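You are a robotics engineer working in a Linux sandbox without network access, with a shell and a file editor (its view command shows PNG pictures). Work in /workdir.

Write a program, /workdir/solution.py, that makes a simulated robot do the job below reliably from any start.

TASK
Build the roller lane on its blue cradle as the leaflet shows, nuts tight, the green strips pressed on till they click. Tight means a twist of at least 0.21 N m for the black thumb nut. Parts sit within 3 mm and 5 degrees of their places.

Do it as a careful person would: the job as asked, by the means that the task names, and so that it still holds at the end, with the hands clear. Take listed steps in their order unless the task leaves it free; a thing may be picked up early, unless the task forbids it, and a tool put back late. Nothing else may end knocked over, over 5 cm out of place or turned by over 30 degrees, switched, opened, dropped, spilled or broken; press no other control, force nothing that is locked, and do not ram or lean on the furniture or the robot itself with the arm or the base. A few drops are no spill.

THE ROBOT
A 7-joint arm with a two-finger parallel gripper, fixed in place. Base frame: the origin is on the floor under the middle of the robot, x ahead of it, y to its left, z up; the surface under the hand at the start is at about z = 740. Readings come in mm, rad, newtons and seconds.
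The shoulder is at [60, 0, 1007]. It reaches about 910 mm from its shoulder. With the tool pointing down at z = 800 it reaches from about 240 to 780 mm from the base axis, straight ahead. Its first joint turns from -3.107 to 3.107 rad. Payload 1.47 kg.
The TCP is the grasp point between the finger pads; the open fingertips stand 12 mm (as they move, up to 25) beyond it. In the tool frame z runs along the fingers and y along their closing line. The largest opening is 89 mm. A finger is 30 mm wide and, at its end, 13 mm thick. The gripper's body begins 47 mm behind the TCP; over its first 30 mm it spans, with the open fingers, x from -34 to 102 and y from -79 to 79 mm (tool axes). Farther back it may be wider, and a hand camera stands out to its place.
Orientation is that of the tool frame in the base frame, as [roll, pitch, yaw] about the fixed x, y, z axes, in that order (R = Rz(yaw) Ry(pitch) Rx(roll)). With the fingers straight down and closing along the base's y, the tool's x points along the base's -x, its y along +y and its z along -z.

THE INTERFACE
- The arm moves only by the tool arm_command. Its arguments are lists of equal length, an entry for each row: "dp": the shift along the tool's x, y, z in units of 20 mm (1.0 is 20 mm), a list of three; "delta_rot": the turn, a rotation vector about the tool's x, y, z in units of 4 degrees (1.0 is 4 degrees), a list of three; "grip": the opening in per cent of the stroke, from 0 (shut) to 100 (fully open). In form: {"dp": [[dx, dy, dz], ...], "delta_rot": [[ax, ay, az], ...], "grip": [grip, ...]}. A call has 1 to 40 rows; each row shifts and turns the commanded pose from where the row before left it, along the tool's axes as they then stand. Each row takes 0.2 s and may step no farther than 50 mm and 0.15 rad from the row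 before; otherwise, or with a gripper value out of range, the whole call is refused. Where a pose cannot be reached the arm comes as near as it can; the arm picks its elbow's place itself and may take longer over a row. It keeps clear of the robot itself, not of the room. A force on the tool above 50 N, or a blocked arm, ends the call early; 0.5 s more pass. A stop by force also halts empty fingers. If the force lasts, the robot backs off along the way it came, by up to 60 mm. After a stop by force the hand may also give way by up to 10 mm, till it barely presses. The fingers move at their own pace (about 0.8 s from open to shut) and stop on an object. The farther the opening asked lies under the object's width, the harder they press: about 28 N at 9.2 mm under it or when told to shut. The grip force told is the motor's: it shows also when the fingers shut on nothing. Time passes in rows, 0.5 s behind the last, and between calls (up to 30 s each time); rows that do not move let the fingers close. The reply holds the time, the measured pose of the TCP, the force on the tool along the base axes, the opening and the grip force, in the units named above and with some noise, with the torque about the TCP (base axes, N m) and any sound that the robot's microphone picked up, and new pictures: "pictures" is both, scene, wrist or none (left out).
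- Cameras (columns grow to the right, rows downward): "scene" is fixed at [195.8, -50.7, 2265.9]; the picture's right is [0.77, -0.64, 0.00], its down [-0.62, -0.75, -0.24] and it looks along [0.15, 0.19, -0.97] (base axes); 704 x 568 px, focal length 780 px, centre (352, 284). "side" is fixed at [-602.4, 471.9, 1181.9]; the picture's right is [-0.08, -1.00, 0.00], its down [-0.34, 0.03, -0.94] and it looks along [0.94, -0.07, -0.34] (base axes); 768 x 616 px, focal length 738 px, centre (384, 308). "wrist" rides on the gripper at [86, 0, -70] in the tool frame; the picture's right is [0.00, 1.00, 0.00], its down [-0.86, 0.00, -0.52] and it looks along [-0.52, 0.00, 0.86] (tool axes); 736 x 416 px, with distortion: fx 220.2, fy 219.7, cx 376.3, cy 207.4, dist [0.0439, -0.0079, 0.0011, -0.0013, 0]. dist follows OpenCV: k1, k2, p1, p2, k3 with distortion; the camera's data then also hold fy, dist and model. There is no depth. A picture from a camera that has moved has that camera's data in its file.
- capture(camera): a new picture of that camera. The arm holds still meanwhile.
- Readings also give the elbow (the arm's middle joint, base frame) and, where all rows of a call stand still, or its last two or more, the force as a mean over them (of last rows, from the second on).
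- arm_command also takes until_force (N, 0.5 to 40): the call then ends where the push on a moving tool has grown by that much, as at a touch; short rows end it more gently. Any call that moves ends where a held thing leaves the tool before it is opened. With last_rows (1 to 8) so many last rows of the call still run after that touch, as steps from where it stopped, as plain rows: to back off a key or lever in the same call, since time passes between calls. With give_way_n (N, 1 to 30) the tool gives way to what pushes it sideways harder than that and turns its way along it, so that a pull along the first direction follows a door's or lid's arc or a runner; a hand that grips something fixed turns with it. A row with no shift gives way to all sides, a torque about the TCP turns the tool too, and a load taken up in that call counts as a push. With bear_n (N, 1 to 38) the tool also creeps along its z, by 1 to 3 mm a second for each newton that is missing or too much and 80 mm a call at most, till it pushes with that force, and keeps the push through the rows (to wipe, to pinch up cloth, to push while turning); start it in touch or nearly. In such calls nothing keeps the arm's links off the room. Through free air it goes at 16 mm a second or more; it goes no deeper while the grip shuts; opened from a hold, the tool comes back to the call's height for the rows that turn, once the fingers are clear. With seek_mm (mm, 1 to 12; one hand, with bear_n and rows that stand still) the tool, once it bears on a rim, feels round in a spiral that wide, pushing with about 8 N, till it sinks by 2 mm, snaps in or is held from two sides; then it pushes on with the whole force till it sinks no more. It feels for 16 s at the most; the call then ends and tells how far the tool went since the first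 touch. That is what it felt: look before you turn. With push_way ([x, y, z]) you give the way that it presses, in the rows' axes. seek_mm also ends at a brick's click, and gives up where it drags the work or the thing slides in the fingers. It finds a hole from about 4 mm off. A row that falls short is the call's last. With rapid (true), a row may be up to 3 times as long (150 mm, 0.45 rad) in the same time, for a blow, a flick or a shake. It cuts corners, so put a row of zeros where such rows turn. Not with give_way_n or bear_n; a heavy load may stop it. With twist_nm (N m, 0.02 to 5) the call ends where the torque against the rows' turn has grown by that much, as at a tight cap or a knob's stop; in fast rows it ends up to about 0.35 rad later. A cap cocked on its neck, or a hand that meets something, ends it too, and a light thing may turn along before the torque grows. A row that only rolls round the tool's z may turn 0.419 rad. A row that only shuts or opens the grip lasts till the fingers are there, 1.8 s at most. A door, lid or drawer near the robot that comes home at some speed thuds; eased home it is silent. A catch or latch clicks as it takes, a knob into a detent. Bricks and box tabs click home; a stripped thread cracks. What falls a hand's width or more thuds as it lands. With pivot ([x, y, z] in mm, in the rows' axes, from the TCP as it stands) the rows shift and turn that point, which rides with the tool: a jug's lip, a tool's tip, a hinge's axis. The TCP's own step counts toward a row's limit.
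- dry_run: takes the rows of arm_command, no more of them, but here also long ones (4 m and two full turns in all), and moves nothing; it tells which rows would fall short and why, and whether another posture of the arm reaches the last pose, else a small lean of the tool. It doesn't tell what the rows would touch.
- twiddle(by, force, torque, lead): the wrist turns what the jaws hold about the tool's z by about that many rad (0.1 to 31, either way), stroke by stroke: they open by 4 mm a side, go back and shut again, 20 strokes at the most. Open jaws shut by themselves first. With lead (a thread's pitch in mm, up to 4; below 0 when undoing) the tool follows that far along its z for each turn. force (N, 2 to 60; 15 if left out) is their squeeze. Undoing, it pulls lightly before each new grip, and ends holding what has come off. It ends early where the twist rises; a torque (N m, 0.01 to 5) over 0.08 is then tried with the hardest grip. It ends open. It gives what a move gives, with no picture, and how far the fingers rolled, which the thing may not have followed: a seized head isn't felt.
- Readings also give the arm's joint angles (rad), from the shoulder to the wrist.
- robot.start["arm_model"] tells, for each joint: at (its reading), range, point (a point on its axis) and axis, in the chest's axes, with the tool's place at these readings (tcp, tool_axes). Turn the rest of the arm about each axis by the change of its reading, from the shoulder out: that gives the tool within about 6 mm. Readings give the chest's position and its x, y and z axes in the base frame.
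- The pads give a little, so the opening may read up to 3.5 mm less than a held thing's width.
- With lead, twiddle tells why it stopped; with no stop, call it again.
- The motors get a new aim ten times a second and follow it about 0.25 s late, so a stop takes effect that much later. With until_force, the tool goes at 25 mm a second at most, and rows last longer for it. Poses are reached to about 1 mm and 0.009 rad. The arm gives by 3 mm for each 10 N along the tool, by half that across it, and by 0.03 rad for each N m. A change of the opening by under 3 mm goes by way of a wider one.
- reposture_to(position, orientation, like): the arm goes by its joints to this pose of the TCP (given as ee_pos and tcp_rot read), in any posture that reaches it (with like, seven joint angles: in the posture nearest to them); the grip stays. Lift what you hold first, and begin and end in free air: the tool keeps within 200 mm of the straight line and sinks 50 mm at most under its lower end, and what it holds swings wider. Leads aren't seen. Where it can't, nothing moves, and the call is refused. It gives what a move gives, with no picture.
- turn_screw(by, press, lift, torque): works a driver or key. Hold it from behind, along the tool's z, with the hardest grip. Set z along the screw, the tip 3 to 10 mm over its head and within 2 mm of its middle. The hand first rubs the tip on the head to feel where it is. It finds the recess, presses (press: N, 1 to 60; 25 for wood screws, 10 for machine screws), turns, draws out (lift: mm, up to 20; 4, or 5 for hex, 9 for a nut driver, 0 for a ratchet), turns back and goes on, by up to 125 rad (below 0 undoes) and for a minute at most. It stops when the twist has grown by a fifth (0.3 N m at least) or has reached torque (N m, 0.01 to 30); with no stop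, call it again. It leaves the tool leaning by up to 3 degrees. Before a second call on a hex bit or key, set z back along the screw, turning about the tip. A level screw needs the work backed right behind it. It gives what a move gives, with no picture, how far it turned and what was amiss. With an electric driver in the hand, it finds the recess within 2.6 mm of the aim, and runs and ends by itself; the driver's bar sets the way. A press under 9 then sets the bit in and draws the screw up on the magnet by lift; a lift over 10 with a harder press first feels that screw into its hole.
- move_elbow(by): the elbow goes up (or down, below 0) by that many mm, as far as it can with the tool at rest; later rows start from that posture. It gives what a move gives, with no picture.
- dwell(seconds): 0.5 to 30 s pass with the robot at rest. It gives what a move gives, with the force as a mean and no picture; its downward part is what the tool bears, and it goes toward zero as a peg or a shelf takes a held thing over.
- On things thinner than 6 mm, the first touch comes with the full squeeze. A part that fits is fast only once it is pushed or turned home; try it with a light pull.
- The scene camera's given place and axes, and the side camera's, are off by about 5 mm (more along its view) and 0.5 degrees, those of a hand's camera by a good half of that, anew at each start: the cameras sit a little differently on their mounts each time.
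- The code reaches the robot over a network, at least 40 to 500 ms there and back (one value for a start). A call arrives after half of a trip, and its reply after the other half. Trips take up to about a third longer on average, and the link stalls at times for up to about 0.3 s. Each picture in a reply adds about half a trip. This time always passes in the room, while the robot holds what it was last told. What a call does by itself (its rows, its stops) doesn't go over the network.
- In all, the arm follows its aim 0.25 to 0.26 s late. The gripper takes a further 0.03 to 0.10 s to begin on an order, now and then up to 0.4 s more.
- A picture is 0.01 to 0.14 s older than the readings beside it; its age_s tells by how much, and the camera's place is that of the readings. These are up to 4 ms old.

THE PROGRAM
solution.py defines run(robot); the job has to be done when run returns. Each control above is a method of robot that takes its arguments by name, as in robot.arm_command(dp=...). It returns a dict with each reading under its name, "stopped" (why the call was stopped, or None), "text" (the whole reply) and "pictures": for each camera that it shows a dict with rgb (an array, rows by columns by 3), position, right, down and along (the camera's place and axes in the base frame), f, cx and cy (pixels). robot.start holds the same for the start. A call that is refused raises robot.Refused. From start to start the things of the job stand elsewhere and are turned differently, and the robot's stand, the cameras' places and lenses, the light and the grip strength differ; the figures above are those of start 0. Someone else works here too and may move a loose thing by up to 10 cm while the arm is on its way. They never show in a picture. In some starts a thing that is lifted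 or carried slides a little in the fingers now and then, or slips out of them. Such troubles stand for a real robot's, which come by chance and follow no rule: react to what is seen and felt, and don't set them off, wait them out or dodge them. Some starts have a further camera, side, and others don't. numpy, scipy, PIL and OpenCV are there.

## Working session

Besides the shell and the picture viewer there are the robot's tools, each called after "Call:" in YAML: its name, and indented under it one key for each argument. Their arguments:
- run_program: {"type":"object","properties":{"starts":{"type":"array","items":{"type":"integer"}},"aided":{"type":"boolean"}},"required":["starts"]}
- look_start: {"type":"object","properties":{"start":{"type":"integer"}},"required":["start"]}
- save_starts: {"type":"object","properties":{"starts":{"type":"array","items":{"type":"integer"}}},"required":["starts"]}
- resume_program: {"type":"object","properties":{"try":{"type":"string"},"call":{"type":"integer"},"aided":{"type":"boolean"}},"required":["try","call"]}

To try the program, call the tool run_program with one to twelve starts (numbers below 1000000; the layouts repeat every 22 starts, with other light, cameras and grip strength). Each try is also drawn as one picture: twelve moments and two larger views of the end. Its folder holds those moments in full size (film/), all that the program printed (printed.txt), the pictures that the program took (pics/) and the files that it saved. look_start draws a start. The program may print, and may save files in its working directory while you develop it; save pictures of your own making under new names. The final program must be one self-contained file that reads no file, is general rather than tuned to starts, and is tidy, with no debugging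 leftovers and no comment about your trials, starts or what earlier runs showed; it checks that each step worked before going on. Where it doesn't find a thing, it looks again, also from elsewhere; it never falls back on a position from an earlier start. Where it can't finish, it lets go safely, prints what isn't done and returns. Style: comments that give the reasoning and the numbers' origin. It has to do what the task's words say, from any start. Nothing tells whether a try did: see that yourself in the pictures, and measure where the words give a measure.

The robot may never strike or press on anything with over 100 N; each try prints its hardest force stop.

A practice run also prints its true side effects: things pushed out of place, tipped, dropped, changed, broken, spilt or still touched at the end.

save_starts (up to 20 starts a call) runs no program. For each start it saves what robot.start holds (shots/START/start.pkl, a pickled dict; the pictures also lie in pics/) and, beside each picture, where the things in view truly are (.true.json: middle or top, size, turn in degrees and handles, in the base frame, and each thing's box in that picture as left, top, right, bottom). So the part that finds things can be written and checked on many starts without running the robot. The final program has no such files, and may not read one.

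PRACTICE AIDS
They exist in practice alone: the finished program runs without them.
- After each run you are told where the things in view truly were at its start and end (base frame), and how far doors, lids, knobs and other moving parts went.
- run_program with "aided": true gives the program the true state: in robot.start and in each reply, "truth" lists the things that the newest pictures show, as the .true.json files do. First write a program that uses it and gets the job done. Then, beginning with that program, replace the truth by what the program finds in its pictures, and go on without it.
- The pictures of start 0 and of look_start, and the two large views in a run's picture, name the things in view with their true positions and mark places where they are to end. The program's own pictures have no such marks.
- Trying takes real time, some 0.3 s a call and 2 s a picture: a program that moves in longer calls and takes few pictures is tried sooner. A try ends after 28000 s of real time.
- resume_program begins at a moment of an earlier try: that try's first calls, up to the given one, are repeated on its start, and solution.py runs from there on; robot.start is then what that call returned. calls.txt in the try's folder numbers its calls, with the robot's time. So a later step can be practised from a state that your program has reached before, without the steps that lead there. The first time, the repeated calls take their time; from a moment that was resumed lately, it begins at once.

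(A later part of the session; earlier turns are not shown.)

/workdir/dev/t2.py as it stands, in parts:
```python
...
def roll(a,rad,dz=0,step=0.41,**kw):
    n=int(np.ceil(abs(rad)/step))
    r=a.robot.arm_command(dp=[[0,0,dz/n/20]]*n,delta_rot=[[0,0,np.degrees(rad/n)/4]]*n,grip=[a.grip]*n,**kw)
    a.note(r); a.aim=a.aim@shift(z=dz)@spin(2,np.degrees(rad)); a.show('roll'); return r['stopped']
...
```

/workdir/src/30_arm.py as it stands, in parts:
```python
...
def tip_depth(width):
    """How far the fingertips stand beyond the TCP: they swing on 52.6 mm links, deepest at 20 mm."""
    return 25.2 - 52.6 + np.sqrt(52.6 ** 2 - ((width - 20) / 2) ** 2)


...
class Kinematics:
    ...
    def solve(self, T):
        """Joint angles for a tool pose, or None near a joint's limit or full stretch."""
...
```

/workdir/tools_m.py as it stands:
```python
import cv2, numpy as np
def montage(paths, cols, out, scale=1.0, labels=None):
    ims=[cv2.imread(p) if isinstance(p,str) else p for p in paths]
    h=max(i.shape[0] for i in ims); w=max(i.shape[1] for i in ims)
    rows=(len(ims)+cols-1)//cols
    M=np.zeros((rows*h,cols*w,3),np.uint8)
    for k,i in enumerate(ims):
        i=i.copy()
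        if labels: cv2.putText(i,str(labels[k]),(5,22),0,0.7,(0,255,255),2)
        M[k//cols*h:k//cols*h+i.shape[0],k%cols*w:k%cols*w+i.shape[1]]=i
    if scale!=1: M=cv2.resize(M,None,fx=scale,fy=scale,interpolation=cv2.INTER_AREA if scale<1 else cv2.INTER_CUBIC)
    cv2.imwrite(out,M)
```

```bash
cd /workdir; cat > src/10_geom.py <<'EOF'
# ---------------------------------------------------------------- geometry
# Lengths are in mm, and a pose is a 4 x 4 matrix in the base frame unless said otherwise.

UP = np.array([0.0, 0.0, 1.0])
BENCH = 740.0                       # height of the bench top, from the task


def frame(p=(0, 0, 0), R=None):
    T = np.eye(4)
    T[:3, 3] = p
    if R is not None:
        T[:3, :3] = R
    return T


def spin(axis, degrees):
    """A turn about the x, y or z axis (0, 1, 2)."""
    return frame(R=Rotation.from_rotvec(np.eye(3)[axis] * np.radians(degrees)).as_matrix())


def shift(x=0.0, y=0.0, z=0.0):
    return frame((x, y, z))


def lifted(T, dz):
    return shift(z=dz) @ T


def inv(T):
    return frame(-T[:3, :3].T @ T[:3, 3], T[:3, :3].T)


def apply(T, points):
    return np.asarray(points, float) @ T[:3, :3].T + T[:3, 3]


def unit(v):
    v = np.asarray(v, float)
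    return v / np.maximum(np.linalg.norm(v, axis=-1, keepdims=True), 1e-9)


def nudged(T, d):
    """T shifted by d[:3] and turned by d[3:] (rad), both in its own axes."""
    return T @ frame(d[:3], Rotation.from_rotvec(d[3:]).as_matrix())


def heading(v):
    return np.degrees(np.arctan2(v[1], v[0]))


def distance(A, B):
    return np.linalg.norm(A[:3, 3] - B[:3, 3])


def angle_between(A, B):
    return np.degrees(Rotation.from_matrix(A[:3, :3].T @ B[:3, :3]).magnitude())


def ramp(x, lo, hi):
    return np.clip((x - lo) / (hi - lo), 0, 1)


class Shape:
    """A thing made of boxes and cylinders, with points sampled along its edges.

    A box is (x0, x1, y0, y1, z0, z1), a cylinder (axis, centre, radius, from, to) and a hole the
    rim (centre, radius) in a face that looks up.  The first `painted` solids, boxes before
    cylinders, have the thing's colour; only their outline is sought by colour."""

    def __init__(self, colour=None, boxes=(), cylinders=(), holes=(), painted=None, step=4.0):
        self.colour, self.step = colour, step
        self.boxes = [np.array(b, float).reshape(3, 2) for b in boxes]
        self.cylinders = [(a, np.array(c, float), r, lo, hi) for a, c, r, lo, hi in cylinders]
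        count = len(self.boxes) + len(self.cylinders)
        self.painted = np.arange(count + 1) < (count if painted is None else painted)
        self.painted[-1] = True                       # holes carry the index -1
        self.planes, self.corners, rows, flanks = [], [], [], []
        eye = np.eye(3)
        # An edge row holds a point, its tangent, the normals of its two faces and its solid.
        for k, b in enumerate(self.boxes):
            self.planes.append((np.vstack([-eye, eye]), np.r_[-b[:, 0], b[:, 1]]))
            self.corners.append(np.array(list(itertools.product(*b))))
            for a, i, j in itertools.product(range(3), (0, 1), (0, 1)):
                u, v = (a + 1) % 3, (a + 2) % 3
                rest = np.r_[eye[a], eye[u] * (2 * i - 1), eye[v] * (2 * j - 1), k]
                corner = eye[u] * b[u, i] + eye[v] * b[v, j]
                rows += [np.concatenate([corner + eye[a] * s, rest]) for s in self._along(*b[a])]
        for k, (a, c, r, lo, hi) in enumerate(self.cylinders, len(self.boxes)):
            ring = self._ring(a, 16)
            self.planes.append((np.vstack([ring, -eye[a], eye[a]]), np.r_[ring @ c + 0.98 * r, -lo, hi]))
            self.corners.append(np.vstack([c + r * ring + eye[a] * s for s in (lo, hi)]))
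            flanks += [c + r * ring[::2] + eye[a] * s for s in self._along(lo, hi)]
            for n, (s, sign) in itertools.product(self._ring(a, 32 if r > 6 else 12), ((lo, -1), (hi, 1))):
                rows.append(np.r_[c + r * n + eye[a] * s, np.cross(eye[a], n), n, sign * eye[a], k])
        for c, r in holes:
            rows += [np.r_[c + r * n, np.cross(UP, n), -n, UP, -1] for n in self._ring(2, 16)]
        rows = np.array(rows)
        # An edge that lies in or on another solid of the thing is only a seam.
        seam = np.zeros(len(rows), bool)
        for k, (n, d) in enumerate(self.planes):
            seam |= (rows[:, :3] @ n.T <= d + 0.05).all(1) & (rows[:, 12] != k) & (rows[:, 12] >= 0)
        self.edges = rows[~seam]
        self.hull = np.vstack(self.corners)
        self.skin = np.vstack([self.edges[:, :3], self.hull] + flanks)
        self.lo, self.hi = self.hull.min(0), self.hull.max(0)
        self.middle, self.radius = (self.lo + self.hi) / 2, np.linalg.norm(self.hi - self.lo) / 2

    def _along(self, lo, hi):
        n = int((hi - lo) / self.step + 0.37)
        return lo + (np.arange(n) + 0.5) * (hi - lo) / max(n, 1)

    @staticmethod
    def _ring(axis, n):
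        t = (np.arange(n) + 0.5) * 2 * np.pi / n
        return np.roll(np.c_[np.zeros(n), np.cos(t), np.sin(t)], axis, axis=1)

    def gap(self, points, most):
        """About how far the nearest of the points is from the thing (below 0: inside), up to `most`."""
        points = points[((points > self.lo - most) & (points < self.hi + most)).all(1)]
        return min((points @ n.T - d).max(1).min(initial=most) for n, d in self.planes) if len(points) else most

    def hides(self, eye, points, margin=0.0):
        """Which points the thing hides from the eye (all in the thing's frame)."""
        hidden = np.zeros(len(points), bool)
        ray = points - eye
        reach = 1 - 0.3 / np.linalg.norm(ray, axis=1)
        for n, d in self.planes:
            speed = ray @ n.T
            speed[np.abs(speed) < 1e-9] = 1e-9
            t = (d + margin - 0.02 - n @ eye) / speed
            enter = np.where(speed < 0, t, 0.0).max(1)
            leave = np.where(speed > 0, t, 1.0).min(1)
            hidden |= enter < np.minimum(leave, reach)
        return hidden

    def seen_edges(self, eye):
        """Edge points in sight of the eye: place, tangent, way out, and whether on the painted outline."""
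        e = self.edges
        to_eye = eye - e[:, :3]
        a, b = (e[:, 6:9] * to_eye).sum(1) > 0, (e[:, 9:12] * to_eye).sum(1) > 0
        rows = [np.c_[e[:, :6], e[:, 6:9] + e[:, 9:12], (a ^ b) & self.painted[e[:, 12].astype(int)]][a | b]]
        for k, (axis, c, r, lo, hi) in enumerate(self.cylinders, len(self.boxes)):
            t = np.eye(3)[axis]
            w = (eye - c) * (1 - t)
            cos = r / max(np.linalg.norm(w), r)
            for side in (-1, 1):
                n = cos * unit(w) + side * np.sqrt(1 - cos * cos) * np.cross(t, unit(w))
                rows += [np.concatenate([c + r * n + t * s, t, n, [self.painted[k]]]) for s in self._along(lo, hi)]
        e = np.vstack(rows)
        e = e[~self.hides(eye, e[:, :3])]
        return e[:, :3], e[:, 3:6], e[:, 6:9], e[:, 9] > 0


def gap(a, A, b, B, most=20.0):
    """The room between shape a at pose A and shape b at pose B, up to `most`."""
    D = inv(B) @ A
    if np.linalg.norm(apply(D, a.middle) - b.middle) > a.radius + b.radius + most:
        return most
    return min(b.gap(apply(D, a.skin), most), a.gap(apply(inv(D), b.skin), most))
EOF
cat > src/20_parts.py <<'EOF'


# ---------------------------------------------------------------- the kit
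# All sizes were measured in close pictures of the hand camera.

def mirrored(boxes):
    """The boxes together with their mirror images across y = 0."""
    return list(boxes) + [(x0, x1, -y1, -y0, z0, z1) for x0, x1, y0, y1, z0, z1 in boxes]


# The cradle's frame lies on the bench midway between the four studs, with x toward the pocket.
STUDS = [(-100, -79), (100, 79), (100, -79), (-100, 79)]
CRADLE = Shape("blue",
               boxes=[(-116, -84, -96, 96, 0, 16), (84, 116, -96, 96, 0, 16),
                      (170.7, 186.5, -33.4, 33.4, 7.5, 28.5)]
               + mirrored([(-84, 84, 14, 36, 0, 14), (116, 190, 14, 36, 0, 7.5)]),
               cylinders=[(2, (x, y, 0), 4, 16, 35) for x, y in STUDS], painted=7)

# A rail's frame lies under its flange, midway between the two holes.
SLOTS = np.arange(-140, 141, 40)
TEETH = np.r_[-160, (SLOTS[:, None] + (-3.5, 3.5)).ravel(), 160].reshape(-1, 2)
RAIL = Shape("pale",
             boxes=[(-160, 160, -31, 15, 0, 3), (-160, 160, -31, -28, 0, 18)]
             + [(x0, x1, -31, -28, 18, 34) for x0, x1 in TEETH],
             holes=[((x, 0, 3), 4.6) for x in (-100, 100)])

ROLLER = [(0, (0, 0, 0), r, -half, half) for r, half in ((11, 43), (4.6, 47), (3, 56))]   # body, hub, axle
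WHITE_ROLLER = Shape("pale", cylinders=ROLLER, painted=1, step=3)
RED_ROLLER = Shape("red", cylinders=ROLLER, painted=1, step=3)
NUT = Shape("dark", cylinders=[(2, (0, 0, 0), 15, 30, 44), (2, (0, 0, 0), 9.5, 0, 30)], painted=1, step=3)
STRIP = Shape("green", boxes=[(-160, 160, -5, 5, 0, 22)])
STOP = Shape("yellow", boxes=[(-42, 42, -7, 7, 24, 66), (-30, 30, -5, 5, 0, 24)])

# Things that are only to be kept clear of.
HOLDER = Shape(boxes=[(-45, 45, -25, 25, -9, 0), (-38, 38, -11, 11, 0, 15)])      # in the stop's frame
TRAY = Shape("tan", boxes=[(-95, 95, -135, 135, 0, 9)]
             + mirrored([(-95, 95, y - 2, y + 2, 9, 26.6) for y in (22, 122)]))
LEAFLET = Shape("pale", boxes=[(-210, 210, 0, 300, -3, 0)], step=8)               # leans back at 62 degrees
EOF
cat > src/30_sight.py <<'EOF'


# ---------------------------------------------------------------- sight

# The bench's log(R/G) and log(B/G) under a light in which white and grey things have none.
BENCH_TINT = np.array([0.28, -0.39])
# The mix of R, G and B in which a coloured thing's outline is sharpest against wood, shade and grey.
CONTRAST = {"blue": (-1, 0, 1), "green": (-1, 1, 0), "red": (1, -1, 0), "yellow": (0, 1, -1)}


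class Camera:
    """What is learnt about a camera: how it really sits on its mount, and how it tints the bench."""

    def __init__(self):
        self.mount, self.level = np.zeros(6), 100.0
        self.votes = np.zeros((40, 50))

    def learn_tint(self, a, b, level):
        """The commonest brown that is not in deep shade is the bench's."""
        lit = level > 45
        self.votes += np.histogram2d(a[lit], b[lit], self.votes.shape, ((0.1, 0.7), (-0.85, -0.1)))[0]

    @property
    def tint(self):
        if self.votes.sum() < 3000:
            return BENCH_TINT
        i, j = np.unravel_index(cv2.GaussianBlur(self.votes, (0, 0), 2).argmax(), self.votes.shape)
        return np.array([0.1 + (i + 0.5) * 0.015, -0.85 + (j + 0.5) * 0.015])


class View:
    """A picture with its camera's place, and with a map (0 to 255) for each colour of the kit."""

    def __init__(self, picture, camera, hand=None):
        self.camera, self.rgb = camera, picture["rgb"]
        axes = np.array([picture["right"], picture["down"], picture["along"]]).T
        self.given = frame(picture["position"], Rotation.from_matrix(axes).as_matrix())
        self.focal = np.array([picture["f"], picture.get("fy", picture["f"])])
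        self.centre, self.dist = np.array([picture["cx"], picture["cy"]]), picture.get("dist", np.zeros(5))
        self.open = np.full(self.rgb.shape[:2], 255, np.uint8)
        if hand is not None:
            self._blank(*hand)
        self.maps = self._colours()

    @property
    def pose(self):
        return nudged(self.given, self.camera.mount)

    def _blank(self, shape, T):
        """Leaves out the pixels that show the hand."""
        for corners in shape.corners[:-2]:
            uv = self.project(apply(T, corners), widest=6)
            cv2.fillConvexPoly(self.open, cv2.convexHull(uv[uv[:, 0] > -999].astype(np.int32)), 0)
        self.open[374:] = 0                           # the gripper's body fills the rows from here down
        self.open = cv2.erode(self.open, np.ones((5, 5)))

    def _colours(self):
        # Ratios of the channels hold in light and shade alike; the 5 tames the grain in dark places.
        rgb = cv2.GaussianBlur(self.rgb.astype(np.float32), (0, 0), 0.6) + 5
        a, b, level = np.log(rgb[..., 0] / rgb[..., 1]), np.log(rgb[..., 2] / rgb[..., 1]), rgb.mean(2)
        if self.given[2, 3] > BENCH + 250:            # from nearer, the tray may outvote the bench
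            self.camera.learn_tint(a, b, level)
        cast = self.camera.tint - BENCH_TINT
        a, b = a - cast[0], b - cast[1]
        bench = (np.abs(a - BENCH_TINT[0]) < 0.06) & (np.abs(b - BENCH_TINT[1]) < 0.08)
        if bench.sum() > 5000:
            self.camera.level = np.median(level[bench])
        light = np.log(level / self.camera.level)
        # Each ramp spans the gap between two clusters of these ratios in pictures of the kit.
        green = ramp(a, -0.1, -0.3) * ramp(b, 0.0, -0.12)
        red = ramp(a, 0.55, 0.8) * ramp(a + 1.3 * b, -0.15, 0.1)
        yellow = ramp(b, -0.45, -0.7) * ramp(a + 0.12 * b, 0.13, 0.03) * ramp(a, -0.25, -0.15) * ramp(light, -0.7, -0.4)
        grey = ramp(np.abs(a - b), 0.45, 0.21) * (1 - green)
        wood = ramp(a - b, 0.3, 0.5) * ramp(a, 0.08, 0.16) * ramp(light, -1.5, -1.0) * (1 - red) * (1 - yellow)
        maps = dict(blue=ramp(b - a, 0.2, 0.45) * ramp(b, 0.05, 0.2), green=green, red=red, yellow=yellow,
                    pale=grey * ramp(light, -0.8, -0.4), wood=wood,
                    dark=np.maximum(grey * ramp(light, 0.5, 0.2), ramp(light, -1.1, -1.5)),
                    tan=wood * ramp(a + 0.72 * b, -0.02, -0.09))
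        return {name: (255 * m).astype(np.uint8) for name, m in maps.items()}

    def project(self, points, widest=4.0):
        """Pixel places of points; -9999 for those behind the camera or beyond the lens model's field."""
        Y = apply(inv(self.pose), points)
        depth = np.maximum(Y[..., 2], 1.0)
        x, y = Y[..., 0] / depth, Y[..., 1] / depth
        r = x * x + y * y
        k1, k2, p1, p2 = self.dist[:4]
        g = 1 + k1 * r + k2 * r * r
        uv = np.stack([x * g + 2 * p1 * x * y + p2 * (r + 2 * x * x),
                       y * g + p1 * (r + 2 * y * y) + 2 * p2 * x * y], -1) * self.focal + self.centre
        uv[(r > widest) | (Y[..., 2] < 5)] = -9999
        return uv

    @staticmethod
    def sample(image, uv, how=cv2.INTER_LINEAR):
        return cv2.remap(image, uv.astype(np.float32), None, how)


class Plan:
    """The views laid on top of each other on level planes, over a square of the bench.

    On the plane through a thing all views agree about its outline, whatever their slant."""

    def __init__(self, views, centre, half, cell=3.0):
        self.views, self.cell, self.layers = views, cell, {}
        self.xy = np.stack(np.meshgrid(*[np.arange(c - half, c + half, cell) for c in centre[:2]]), -1)

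    def layer(self, height):
        """The mean of each colour map at that height over the bench; "seen" is where any view shows it."""
        if height not in self.layers:
            points = np.dstack([self.xy, np.full(self.xy.shape[:2], BENCH + height)])
            sums, total = collections.defaultdict(float), 1e-6
            for view in self.views:
                uv, ray = view.project(points), view.pose[:3, 3] - points
                # Steep, near views count most: they are sharpest and have least in the way.
                weight = (view.sample(view.open, uv) > 250) * (200 * ray[..., 2] / (ray * ray).sum(2)) ** 4
                total = total + weight
                for name, m in view.maps.items():
                    sums[name] += weight * view.sample(m, uv) / 255
            self.layers[height] = {name: (s / total).astype(np.float32) for name, s in sums.items()}
            self.layers[height]["seen"] = (total > 2e-6).astype(np.float32)
        return self.layers[height]

    def footprint(self, shape, T, solids=None):
        mask = np.zeros(self.xy.shape[:2], np.uint8)
        for corners in shape.corners[:solids]:
            uv = (apply(T, corners)[:, :2] - self.xy[0, 0]) / self.cell
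            cv2.fillConvexPoly(mask, cv2.convexHull((uv * 16).astype(np.int32)), 1, shift=4)
        return mask

    def candidates(self, shape, rest, height, turns, count, on_wood=True, taken=()):
        """Likely poses of a thing that lies in the pose `rest`: its colour inside, wood round about."""
        layer = self.layer(height)
        inside = layer[shape.colour].copy()
        for other, T in taken:
            inside[self.footprint(other, T) > 0] = 0
        around = layer["wood"] * (1 - layer[shape.colour]) if on_wood else layer["seen"] - layer[shape.colour]
        stencil = Plan([], (0, 0), self.cell * (int((np.abs(shape.hull).max() + 40) / self.cell) + 1), self.cell)
        best, turn = np.zeros(inside.shape), np.zeros(inside.shape)
        for yaw in turns:
            mask = stencil.footprint(shape, spin(2, yaw) @ rest, int(shape.painted[:-1].sum()))
            away = cv2.distanceTransform(1 - mask, cv2.DIST_L2, 3) * self.cell
            rim = ((away > 3) & (away < 13)).astype(np.float32)
            score = 1.0
            for image, kernel in ((inside, mask.astype(np.float32)), (around, rim)):
                score = score * cv2.filter2D(image, -1, kernel / kernel.sum(), borderType=cv2.BORDER_CONSTANT)
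            best, turn = np.maximum(best, score), np.where(score > best, yaw, turn)
        peaks = np.argwhere((best >= cv2.dilate(best, np.ones((7, 7)))) & (best > 0.15))
        return sorted(((best[i, j], shift(*self.xy[i, j], BENCH) @ spin(2, turn[i, j]) @ rest) for i, j in peaks),
                      key=lambda c: -c[0])[:count]


class Outline:
    """The edge points of a shape at pose T that a view shows, with their outward normals in the picture."""

    def __init__(self, view, shape, T, others=()):
        self.view, self.shape = view, shape
        eye = view.pose[:3, 3]
        own, tangent, out, rim = shape.seen_edges(apply(inv(T), eye))
        X = apply(T, own)
        uv = view.project(X)
        slope = np.stack([view.project(X + 0.1 * e) - uv for e in np.eye(3)], -1) / 0.1
        along = np.einsum("nij,nj->ni", slope, tangent @ T[:3, :3].T)
        normal = unit(along[:, ::-1] * (1, -1))
        pull = np.einsum("ni,nij->nj", normal, slope)       # pixels along the normal for each mm of shift
        sign = np.where((pull * (out @ T[:3, :3].T)).sum(1) < 0, -1.0, 1.0)[:, None]
        normal, pull = normal * sign, pull * sign
        # An outline in front of more of the same thing does not show in its colour.
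        rim[rim] = ~shape.hides(apply(inv(T), eye), apply(inv(T), X + 2.5 * unit(pull) + 60 * unit(X - eye))[rim]) \
            if len(shape.boxes) > 1 else True
        keep = view.sample(view.open, uv[None])[0] > 250 if len(uv) else np.zeros(0, bool)
        for other, B in others:
            if keep.any() and hinders(other, B, eye, shape, T):
                keep[keep] = ~other.hides(apply(inv(B), eye), apply(inv(B), X[keep]), 0.5)
        self.share = (keep & rim).sum() / max(rim.sum(), 1)
        self.scale = view.focal[0] / np.median(np.linalg.norm(X - eye, axis=1))        # pixels for each mm
        # Two edges that run side by side within 2.6 pixels blur into one, which is neither's place.
        crowded = np.zeros(len(uv), bool)
        i, j = np.flatnonzero(keep)[cKDTree(uv[keep]).query_pairs(6, output_type="ndarray")].T
        apart = np.linalg.norm(np.cross(own[i] - own[j], tangent[i]), axis=1)
        pair = (np.abs(((uv[i] - uv[j]) * normal[i]).sum(1)) < 2.6) & (apart > 1.2) \
            & (np.abs((normal[i] * normal[j]).sum(1)) > 0.9)
        crowded[i[pair]] = crowded[j[pair]] = True
        self.uv, self.normal, self.rim, self.lone = uv[keep], normal[keep], rim[keep], ~crowded[keep]
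        self.X, self.pull = X[keep], pull[keep]

    def effect(self, T):
        """How far each point moves along its normal with a shift and a turn of the frame T."""
        pull = self.pull @ T[:3, :3]
        return np.c_[pull, np.cross(apply(inv(T), self.X), pull)]

    def _across(self, image, steps, how=cv2.INTER_LINEAR):
        return self.view.sample(image, self.uv[:, None] + self.normal[:, None] * steps[:, None], how).astype(float)

    def colour_step(self, reach):
        """Where, within `reach` pixels, the thing's colour ends; and how clearly (0 to 1)."""
        side = int(2 * np.clip(2.5 * self.scale, 2, 6))
        steps = np.arange(-int(2 * reach) - side, int(2 * reach) + side + 1) / 2
        total = np.cumsum(self._across(self.view.maps[self.shape.colour], steps), 1) / 255 / side
        drop = 2 * total[:, side:-side] - total[:, :-2 * side] - total[:, 2 * side:]
        steps = steps[side:-side] + 0.25
        k = (drop * np.exp(-0.3 * (steps / reach) ** 2)).argmax(1)
        clear = drop[np.arange(len(k)), k] * self.rim * (self._across(self.view.open, steps[::2]).min(1) > 250)
        return steps[k], np.clip(clear, 0, 1)

    def sharp_edge(self, reach):
        """Where, within `reach` pixels, the picture changes fastest; and how clearly (0 to 1)."""
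        steps = np.arange(-reach - 1, reach + 1.01, 0.25)
        profile, use = self._across(self.view.rgb, steps, cv2.INTER_CUBIC), self.lone
        if self.shape.colour in CONTRAST:
            profile, use = (profile @ CONTRAST[self.shape.colour])[..., None], use & self.rim
        change = gaussian_filter1d(np.linalg.norm(profile[:, 4:] - profile[:, :-4], axis=2), 1.0, axis=1)
        steps, rows = steps[2:-2], np.arange(len(change))
        peak = (change[:, 1:-1] >= change[:, :-2]) & (change[:, 1:-1] >= change[:, 2:])
        k = (peak * change[:, 1:-1] * np.exp(-0.5 * (steps[1:-1] / reach) ** 2)).argmax(1) + 1
        a, b, c = change[rows, k - 1], change[rows, k], change[rows, k + 1]
        between = np.clip(0.5 * (a - c) / np.minimum(a - 2 * b + c, -1e-6), -1, 1) * 0.25
        return steps[k] + between, ramp(b, 6, 40) * use * peak[rows, k - 1]


def hinders(other, B, eye, shape, T):
    """Whether the ball round the other thing reaches into the cone from the eye to this one."""
    a, b = apply(B, other.middle) - eye, apply(T, shape.middle) - eye
    widths = np.arcsin(np.minimum([other.radius / np.linalg.norm(a), shape.radius / np.linalg.norm(b)], 1))
    return np.arccos(np.clip(unit(a) @ unit(b), -1, 1)) < widths.sum()


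def fit(shape, T, views, doubt, others=(), reach=10.0, calibrate=False):
    """The pose near T at which the shape's edges lie on those in the views.

    `doubt` tells how far T may be off, in mm along and degrees about its own axes.  With
    `calibrate`, the camera's place on its mount is fitted along with it."""
    spread = np.r_[doubt[:3], np.radians(doubt[3:])]
    moved, camera = np.zeros(6), views[0].camera
    if calibrate:                                     # the task gives about 3 mm and 0.3 degrees
        spread, moved = np.r_[spread, [3] * 3, [0.005] * 3], np.r_[moved, camera.mount]
    coarse = [r for r in (reach, reach, reach / 2, reach / 4) if r > 2]
    for stage, span in enumerate(coarse + [2.5, 1.5, 1.5]):
        rows = []
        for view in views:
            outline = Outline(view, shape, T, others)
            if outline.rim.sum() >= 8:
                pixels = max(span * outline.scale, 2.0) if stage < len(coarse) else span
                offset, weight = outline.colour_step(pixels) if stage < len(coarse) else outline.sharp_edge(pixels)
                effect = np.c_[outline.effect(T), -outline.effect(view.pose)][:, :len(spread)]
                rows.append(np.c_[effect, offset, weight, np.full(len(offset), pixels)])
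        if not rows:
            break
        rows = np.vstack(rows)
        J, (offset, weight, pixels) = rows[:, :-3], rows[:, -3:].T
        d = np.zeros(len(spread))
        for tolerance in (1.0, 0.7, 0.5, 0.35, 0.25, 0.25, 0.25):          # stray edges count less and less
            w = weight / (1 + ((offset - J @ d) / (tolerance * pixels)) ** 2) ** 2 / (0.5 * pixels) ** 2
            d = np.linalg.solve(J.T @ (J * w[:, None]) + np.diag(spread ** -2),
                                J.T @ (w * offset) - moved / spread ** 2)
        T, moved = nudged(T, d[:6]), moved + d
        if calibrate:
            camera.mount = moved[6:]
    return T


def match(shape, T, views, others=()):
    """The part of the shape's outline that the views bear out, and the most of it that one of them shows."""
    hits = total = share = 0.0
    for view in views:
        outline = Outline(view, shape, T, others)
        if outline.rim.sum() >= 8:
            offset, clear = outline.colour_step(max(3.0, 3 * outline.scale))
            good = (clear > 0.3) & (np.abs(offset) < max(1.6, 1.5 * outline.scale))
            hits, total = hits + good.sum() * outline.scale ** 2, total + outline.rim.sum() * outline.scale ** 2
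            share = max(share, outline.share)
    return hits / max(total, 1e-6), share
EOF
cat > dev/hdr.py <<'EOF'
import collections
import functools
import itertools

import cv2
import numpy as np
from scipy.ndimage import gaussian_filter1d
from scipy.spatial import cKDTree
from scipy.spatial.transform import Rotation

EOF
git init -q 2>/dev/null; mv src/30_arm.py src/40_arm.py; cat >> src/40_arm.py <<'EOF'


@functools.lru_cache(maxsize=None)
def hand(width):
    """The gripper at that opening: pads, fingers, knuckles, links, then its body and the camera."""
    h, t = width / 2, tip_depth(width)
    return Shape(boxes=mirrored([(-13, 13, h, h + 6.5, t - 17, t), (-15, 15, h, h + 13, t - 42, t - 17),
                                 (-16, 16, h - 2, h + 22, t - 52, t - 34),
                                 (-16, 16, max(h - 12, 0), 0.6 * h + 36, -60, t - 50)])
                 + [(-38, 38, -56, 56, -220, -47), (38, 106, -30, 30, -130, -54)])
EOF
cat > dev/lib.py <<'EOF'
import pickle,glob,sys,time
sys.path.insert(0,'/workdir')
for f in ['dev/hdr.py']+sorted(glob.glob('src/*.py')): exec(compile(open(f).read(),f,'exec'))
from tools_m import montage
cv2.setNumThreads(1)
np.set_printoptions(suppress=True,precision=2,linewidth=200)
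def mkviews(V,cam):
    return [View(v['pic'],cam,(hand(round(v['w'])),frame(v['p'],v['R']))) for v in V]
COL=dict(wood=(30,60,110),tan=(90,170,220),pale=(255,255,255),dark=(200,0,200),blue=(255,80,0),green=(0,255,0),red=(0,0,255),yellow=(0,255,255))
def classes(m):
    im=np.zeros(m['wood'].shape+(3,))
    for k,c in COL.items():
        a=(m[k]/(255 if m[k].dtype==np.uint8 else 1))[...,None]*(0.5 if k=='dark' else 1); im=im*(1-a)+a*np.array(c)
    return im.astype(np.uint8)
def draw(v,things,s=1,im=None):
    if im is None: im=cv2.resize((255*(v.rgb[...,::-1]/255)**0.75).astype(np.uint8),None,fx=s,fy=s,interpolation=cv2.INTER_CUBIC)
    for sh,T in things:
        o=Outline(v,sh,T)
        for (x,y),r in zip((o.uv+0.5)*s-0.5,o.rim): cv2.circle(im,(int(x*16),int(y*16)),12,(0,255,255) if r else (255,0,255),-1,cv2.LINE_AA,4)
    return im
EOF
cat > dev/v1.py <<'EOF'
exec(open('dev/lib.py').read())
ims=[]
for n in (4,1,7,12):
    D=pickle.load(open(f'runs/011_start{n}/views.pkl','rb')); cam=Camera(); t=time.time(); V=mkviews(D['views'],cam); print(n,cam.tint,cam.level,time.time()-t)
    for i in (6,11,1): ims.append(classes(V[i].maps)//(1+(V[i].open==0)[...,None]).astype(np.uint8))
montage(ims,3,'tmp/a.png',0.85)
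EOF
export OMP_NUM_THREADS=1 OPENBLAS_NUM_THREADS=1; python3 dev/v1.py
```

```text
4 [ 0.24 -0.38] 101.10695 1.4343903064727783
1 [ 0.32 -0.44] 91.29822 2.1958603858947754
7 [ 0.33 -0.42] 96.54108 1.3243980407714844
12 [ 0.2  -0.33] 101.32734 1.1241557598114014
```

View /workdir/tmp/a.png

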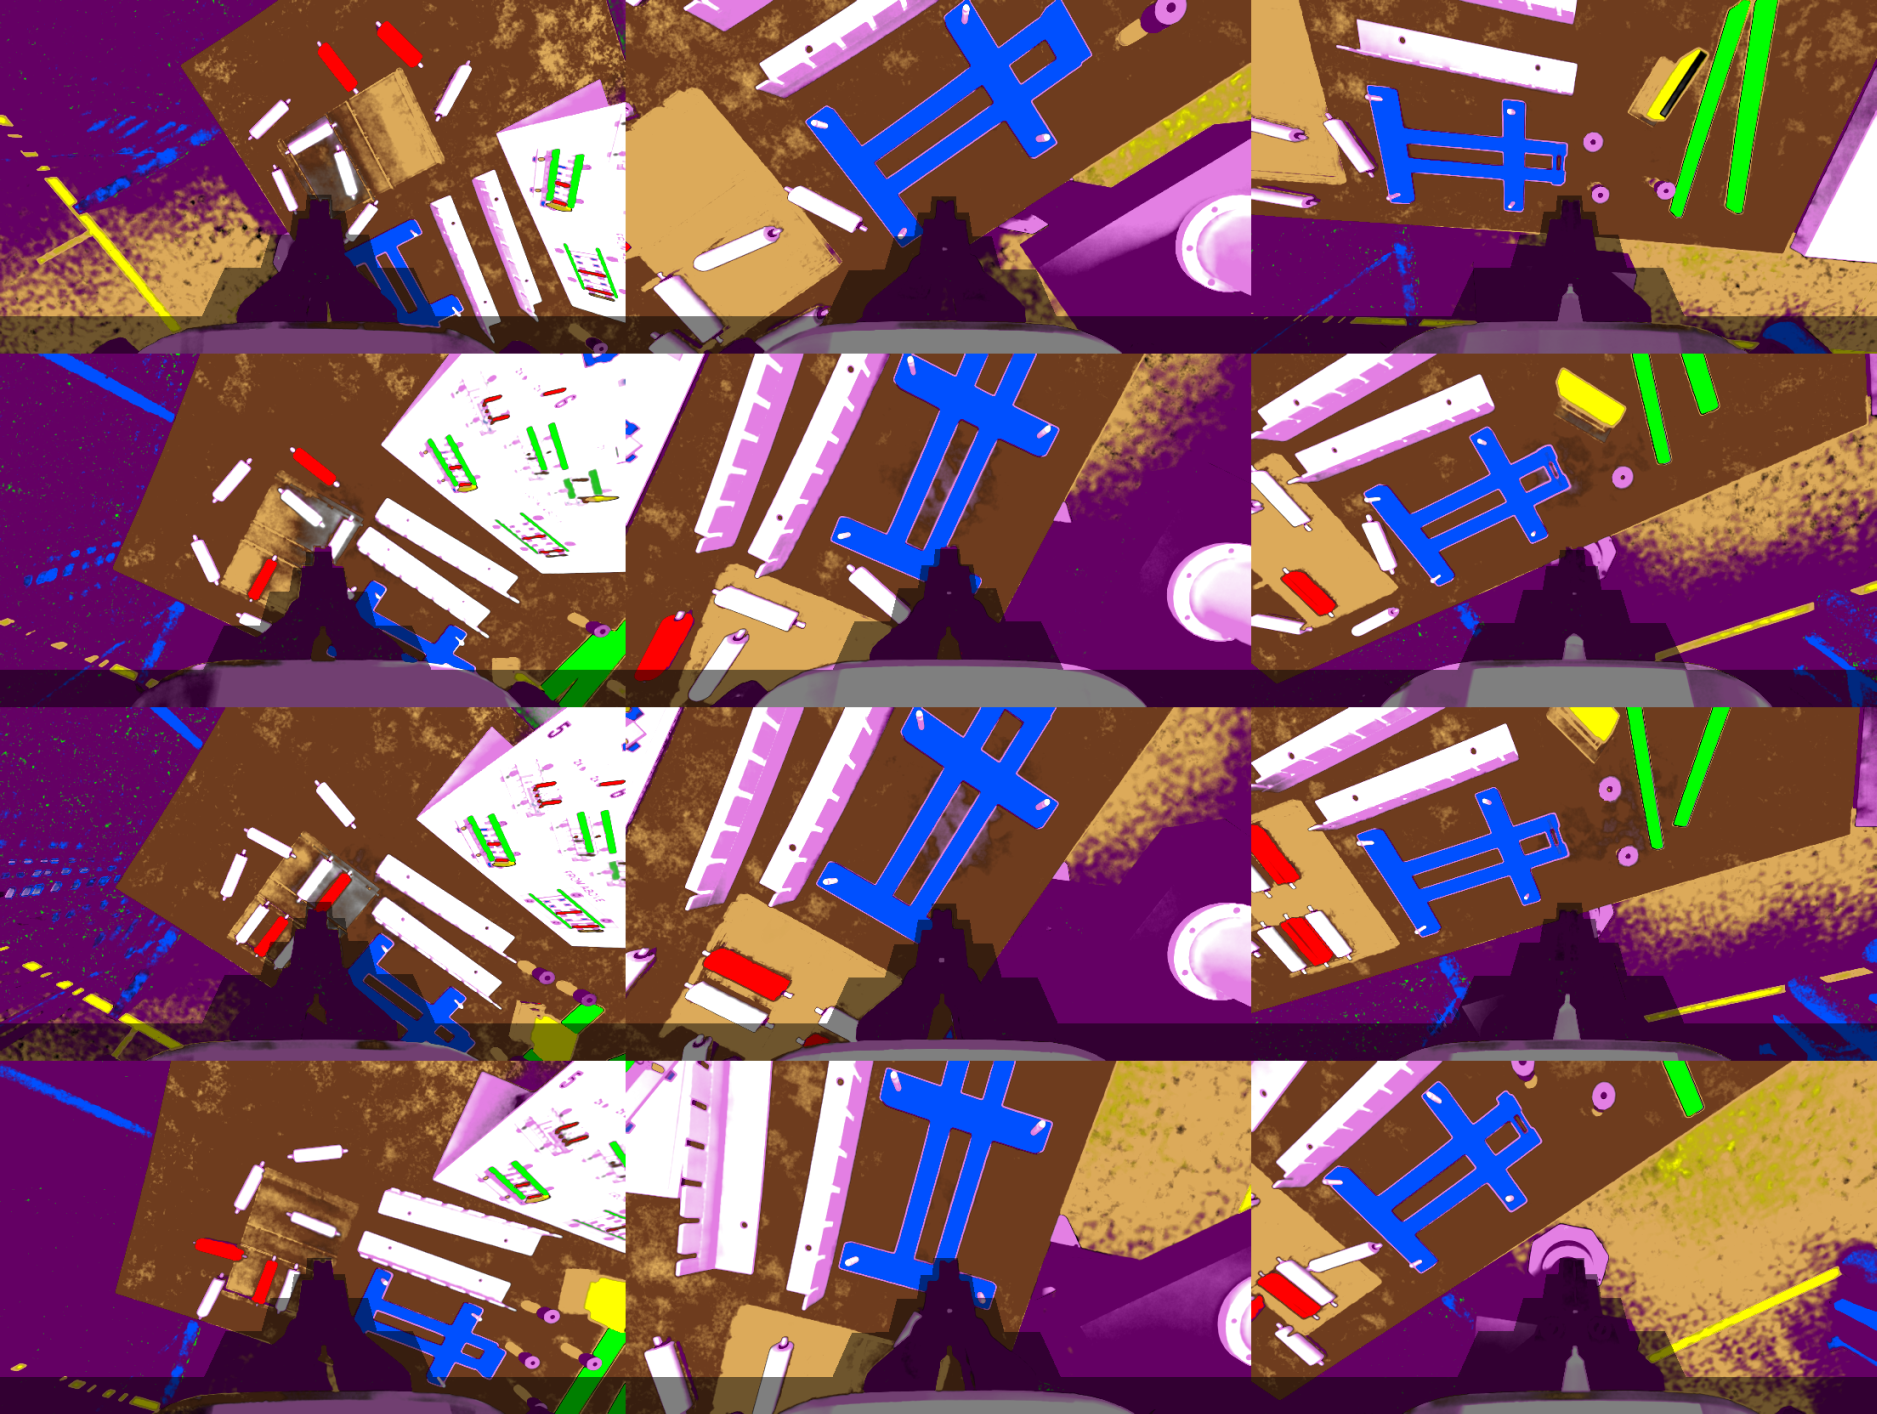

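```bash
cd /workdir; python3 - <<'EOF'
s=open('src/30_sight.py').read()
s=s.replace("yellow = ramp(b, -0.45, -0.7) * ramp(a + 0.12 * b, 0.13, 0.03) * ramp(a, -0.25, -0.15) * ramp(light, -0.7, -0.4)","yellow = ramp(b, -0.25, -0.45) * ramp(a + 0.12 * b, 0.1, 0.02) * ramp(a, -0.2, -0.1) * ramp(light, -0.6, -0.3)")
s=s.replace("ramp(np.abs(a - b), 0.45, 0.21)","ramp(np.abs(a - b), 0.38, 0.2)")
s=s.replace("wood = ramp(a - b, 0.3, 0.5) * ramp(a, 0.08, 0.16)","wood = ramp(a - b, 0.22, 0.4) * ramp(a, 0.04, 0.1)")
open('src/30_sight.py','w').write(s)
EOF
cat > dev/v2.py <<'EOF'
exec(open('dev/lib.py').read())
FLAT=(20,20,0.3,0.2,0.2,10)
K=[('leaflet',LEAFLET,[(spin(0,62),0)],360,FLAT,1,None),
('rail',RAIL,[(np.eye(4),2)],360,FLAT,2,shift(y=-8,z=17)),
('strip',STRIP,[(np.eye(4),18)],180,FLAT,2,shift(z=11)),
('stop',STOP,[(shift(z=9),60)],180,FLAT,1,spin(2,90)@shift(z=33)),
('red',RED_ROLLER,[(shift(z=16),16)],180,(20,20,10,0.01,10,10),2,shift()),
('white',WHITE_ROLLER,[(shift(z=16),16)],180,(20,20,10,0.01,10,10),6,shift()),
('nut',NUT,[(np.eye(4),37)],1,(20,20,0.3,.2,.2,0.01),4,shift(z=22)),
('tray',TRAY,[(np.eye(4),9)],180,FLAT,1,None)]
for n in map(int,sys.argv[1:]):
    D=pickle.load(open(f'runs/011_start{n}/views.pkl','rb')); cam=Camera(); V=mkviews(D['views'],cam); th=D['start']['truth']
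    t0=time.time()
    S=[View(p,Camera(),(hand(89),frame(D['start']['ee_pos'],Rotation.from_euler('xyz',D['start']['tcp_rot']).as_matrix())) if k=='wrist' else None) for k,p in D['start']['pictures'].items()]
    Ct=frame(th[0]['centre'])@spin(2,th[0]['yaw'])@shift(x=-37,z=-17)
    c=Plan(S,(0,0),900,5).candidates(CRADLE,np.eye(4),10,range(0,360,6),3)
    print(n,'coarse',[(round(s,2),(inv(Ct)@T)[:2,3].round(),round(angle_between(Ct,T))) for s,T in c],round(time.time()-t0,1))
    C=fit(CRADLE,c[0][1],V[10:],FLAT,reach=16); C=fit(CRADLE,C,V,FLAT,calibrate=True,reach=4)
    print(' cradle',(inv(Ct)@C)[:3,3],match(CRADLE,C,V),cam.mount[:3],np.degrees(cam.mount[3:]),round(time.time()-t0,1))
    P=Plan(V,apply(C,[30,80,0]),640); known=[(CRADLE,C)]
    for name,sh,rests,span,doubt,cnt,off in K:
        t0=time.time(); cs=[]
        for rest,h in rests: cs+=P.candidates(sh,rest,h,range(0,span,6 if sh.radius<100 else 3),cnt+2,taken=known)
        t1=time.time(); out=''
        for s,T in cs:
            opts=[T]+([T@shift(y=-16)@spin(2,180)] if name=='rail' else [])
            vs=sorted(V,key=lambda v:np.linalg.norm(v.pose[:3,3]-T[:3,3]) + 1000*(v.sample(v.open,v.project(apply(T,sh.middle[None]))[None])[0,0]==0))[:4]
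            res=[(match(sh,T,vs,known),T) for T in [fit(sh,T,vs,doubt,known) for T in opts]]
            (m,share),T=max(res,key=lambda r:r[0][0])
            out+=f' [{s:.2f} m'+'/'.join(f'{r[0][0]:.2f}' for r in res)
            if off is not None:
                c=(T@off)[:3,3]; tt=min([t for t in th if name in t['name']],key=lambda t:np.linalg.norm(t['centre']-c)); e=c-tt['centre']
                out+=f" e{e.round(1)} {(heading((T@off)[:3,0])-tt['yaw']+90)%180-90:.1f}]" if np.linalg.norm(e)<30 else f' at {apply(inv(C),c).round()}]'
            else: out+=f' at {(inv(C)@T)[:3,3].round()} {heading((inv(C)@T)[:3,0]):.0f}]'
            if m>0.5: known.append((sh,T))
        print(' ',name,f'{t1-t0:.1f}s {time.time()-t1:.1f}s',out)
    montage([draw(V[i],known) for i in (6,7,8,1)],2,f'tmp/a{n}.png')
EOF
export OMP_NUM_THREADS=1 OPENBLAS_NUM_THREADS=1; python3 dev/v2.py 4 12
```

```text
4 coarse [(np.float64(0.56), array([0., 0.]), 0), (np.float64(0.42), array([  0., -50.]), 0), (np.float64(0.38), array([75.,  0.]), 180)] 5.3
 cradle [ 1.03 -0.13  0.26] (np.float64(0.7793944326681166), np.float64(1.0)) [ 1.02 -0.98 -5.06] [ 0.08 -0.21 -0.29] 7.6
  leaflet 17.9s 0.7s  [0.47 m0.04 at [ 16. 128.   1.] -4] [0.47 m0.33 at [ 32. 267.   6.] 176] [0.47 m0.30 at [ 48. 266.   5.] 175]
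  rail 13.0s 3.8s  [0.83 m0.31/0.96 e[ 0.4 -1.1  0.4] -0.5] [0.82 m0.00/0.14 e[-1.8 -1.1 -0. ] -0.9] [0.82 m0.39/0.95 e[ 0.5 -0.9  0.4] 0.4] [0.82 m0.00/0.00 e[ 1.2 -0.9  0. ] 0.4]
  strip 6.9s 0.8s  [0.69 m0.89 e[ 0.9 -1.1  0.2] 0.1] [0.64 m0.81 e[ 0.1 -0.8  0.7] -0.5] [0.62 m0.50 at [466. 130.   9.]] [0.60 m0.43 at [465. 145.  10.]]
  stop 6.0s 0.3s  [0.63 m0.00 at [ 503. -344.   40.]] [0.58 m0.52 e[-0.4 -0.9  0.1] -0.0]
  red 5.8s 0.7s  [0.88 m0.93 e[ 0.1 -2.6  0.6] 0.4] [0.87 m0.93 e[ 0.6 -1.9  0.5] 0.0]
  white 4.7s 2.9s  [0.85 m0.89 e[-0.6 -1.5  0.4] 0.4] [0.84 m0.73 e[-0.4 -1.5  0.7] 0.4] [0.81 m0.97 e[-0.4 -1.1  0.7] -0.4] [0.77 m0.78 e[-1.1 -2.3  0.9] -0.3] [0.75 m0.82 e[-1.1 -0.9  0.8] 0.3] [0.69 m0.79 e[-0.  -1.8  0.6] 0.4] [0.57 m0.04 at [-376.  465.   18.]] [0.44 m0.52 at [-149.  316.   13.]]
  nut 1.1s 1.5s  [0.79 m0.81 at [290. 292.  21.]] [0.79 m0.77 e[-0.2 -3.1  0.1] 83.0] [0.79 m0.86 e[-0.3 -1.8  0.4] 76.0] [0.68 m0.80 at [358. -23.  21.]] [0.40 m0.10 at [618. 206.  20.]] [0.37 m0.09 at [ 373. -134.   21.]]
  tray 5.9s 2.9s  [0.44 m0.43 at [-295.   65.    1.] 180] [0.31 m0.10 at [-247.   65.    1.] 180] [0.31 m0.09 at [-271.   85.    0.] -163]
12 coarse [(np.float64(0.53), array([-3.,  1.]), 3), (np.float64(0.39), array([ -3., -48.]), 3), (np.float64(0.39), array([72., -2.]), 177)] 5.0
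 cradle [0.88 0.32 0.35] (np.float64(0.7223945913601915), np.float64(1.0)) [-2.15 -0.09 -0.75] [0.13 0.31 0.23] 7.2
  leaflet 13.1s 0.5s  [0.41 m0.06 at [ 20. 360.   8.] -174] [0.40 m0.06 at [ -1. 357.   8.] -174] [0.40 m0.42 at [ 24. 218.   1.] 6]
  rail 10.5s 2.8s  [0.81 m0.31/0.96 e[ 1.3 -0.   0.5] 0.4] [0.81 m0.00/0.02 e[3.5 4.3 0. ] -1.3] [0.72 m0.59/0.04 e[ 1.5 -0.7  0.3] 0.3] [0.72 m0.08/0.14 e[ 3.5  0.6 -0. ] 1.2]
  strip 5.8s 0.9s  [0.76 m0.99 e[ 1.8 -1.   0.7] 0.3] [0.68 m0.99 e[ 1.4 -0.5  0.6] 0.4] [0.20 m0.02 at [436.  46.  10.]] [0.20 m0.04 at [433.  24.  10.]]
  stop 5.3s 0.5s  [0.69 m0.61 e[ 0.7 -0.2 -0.1] -0.5] [0.30 m0.01 at [ 221. -566.   40.]] [0.29 m0.00 at [ 248. -567.   40.]]
  red 5.4s 1.1s  [0.84 m0.89 e[ 0.7 -0.6  1.3] -0.3] [0.71 m0.86 e[-1.3 -2.1  1.2] 0.8] [0.29 m0.37 at [-353.   25.   25.]]
  white 4.5s 3.1s  [0.85 m0.85 e[ 0.6  0.8 -0.4] 0.1] [0.83 m0.78 e[-0.5 -1.1  3.4] 1.3] [0.80 m0.79 e[1.1 0.4 1.7] -0.4] [0.73 m0.80 e[-0.6  1.  -0. ] 0.2] [0.73 m0.79 e[-0.1  1.5  1.6] -0.1] [0.61 m0.53 e[-0.9 -1.1  1.2] 0.2] [0.47 m0.52 at [289. 310.  12.]] [0.40 m0.21 at [324. 338.  14.]]
  nut 1.2s 1.6s  [0.81 m0.53 at [223.  38.  21.]] [0.79 m0.57 e[ 1.9 -0.1  0. ] -51.0] [0.79 m0.62 e[ 0.7 -0.7  0.2] -81.0] [0.78 m0.78 at [331.  81.  21.]] [0.47 m0.30 at [646. -89.  20.]] [0.35 m0.21 at [645. -47.  20.]]
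  tray 5.9s 1.9s  [0.33 m0.40 at [-296.   65.    1.] 180] [0.28 m0.20 at [-295.   23.    1.] -180] [0.27 m0.19 at [ 411. -245.   -2.] 90]
```

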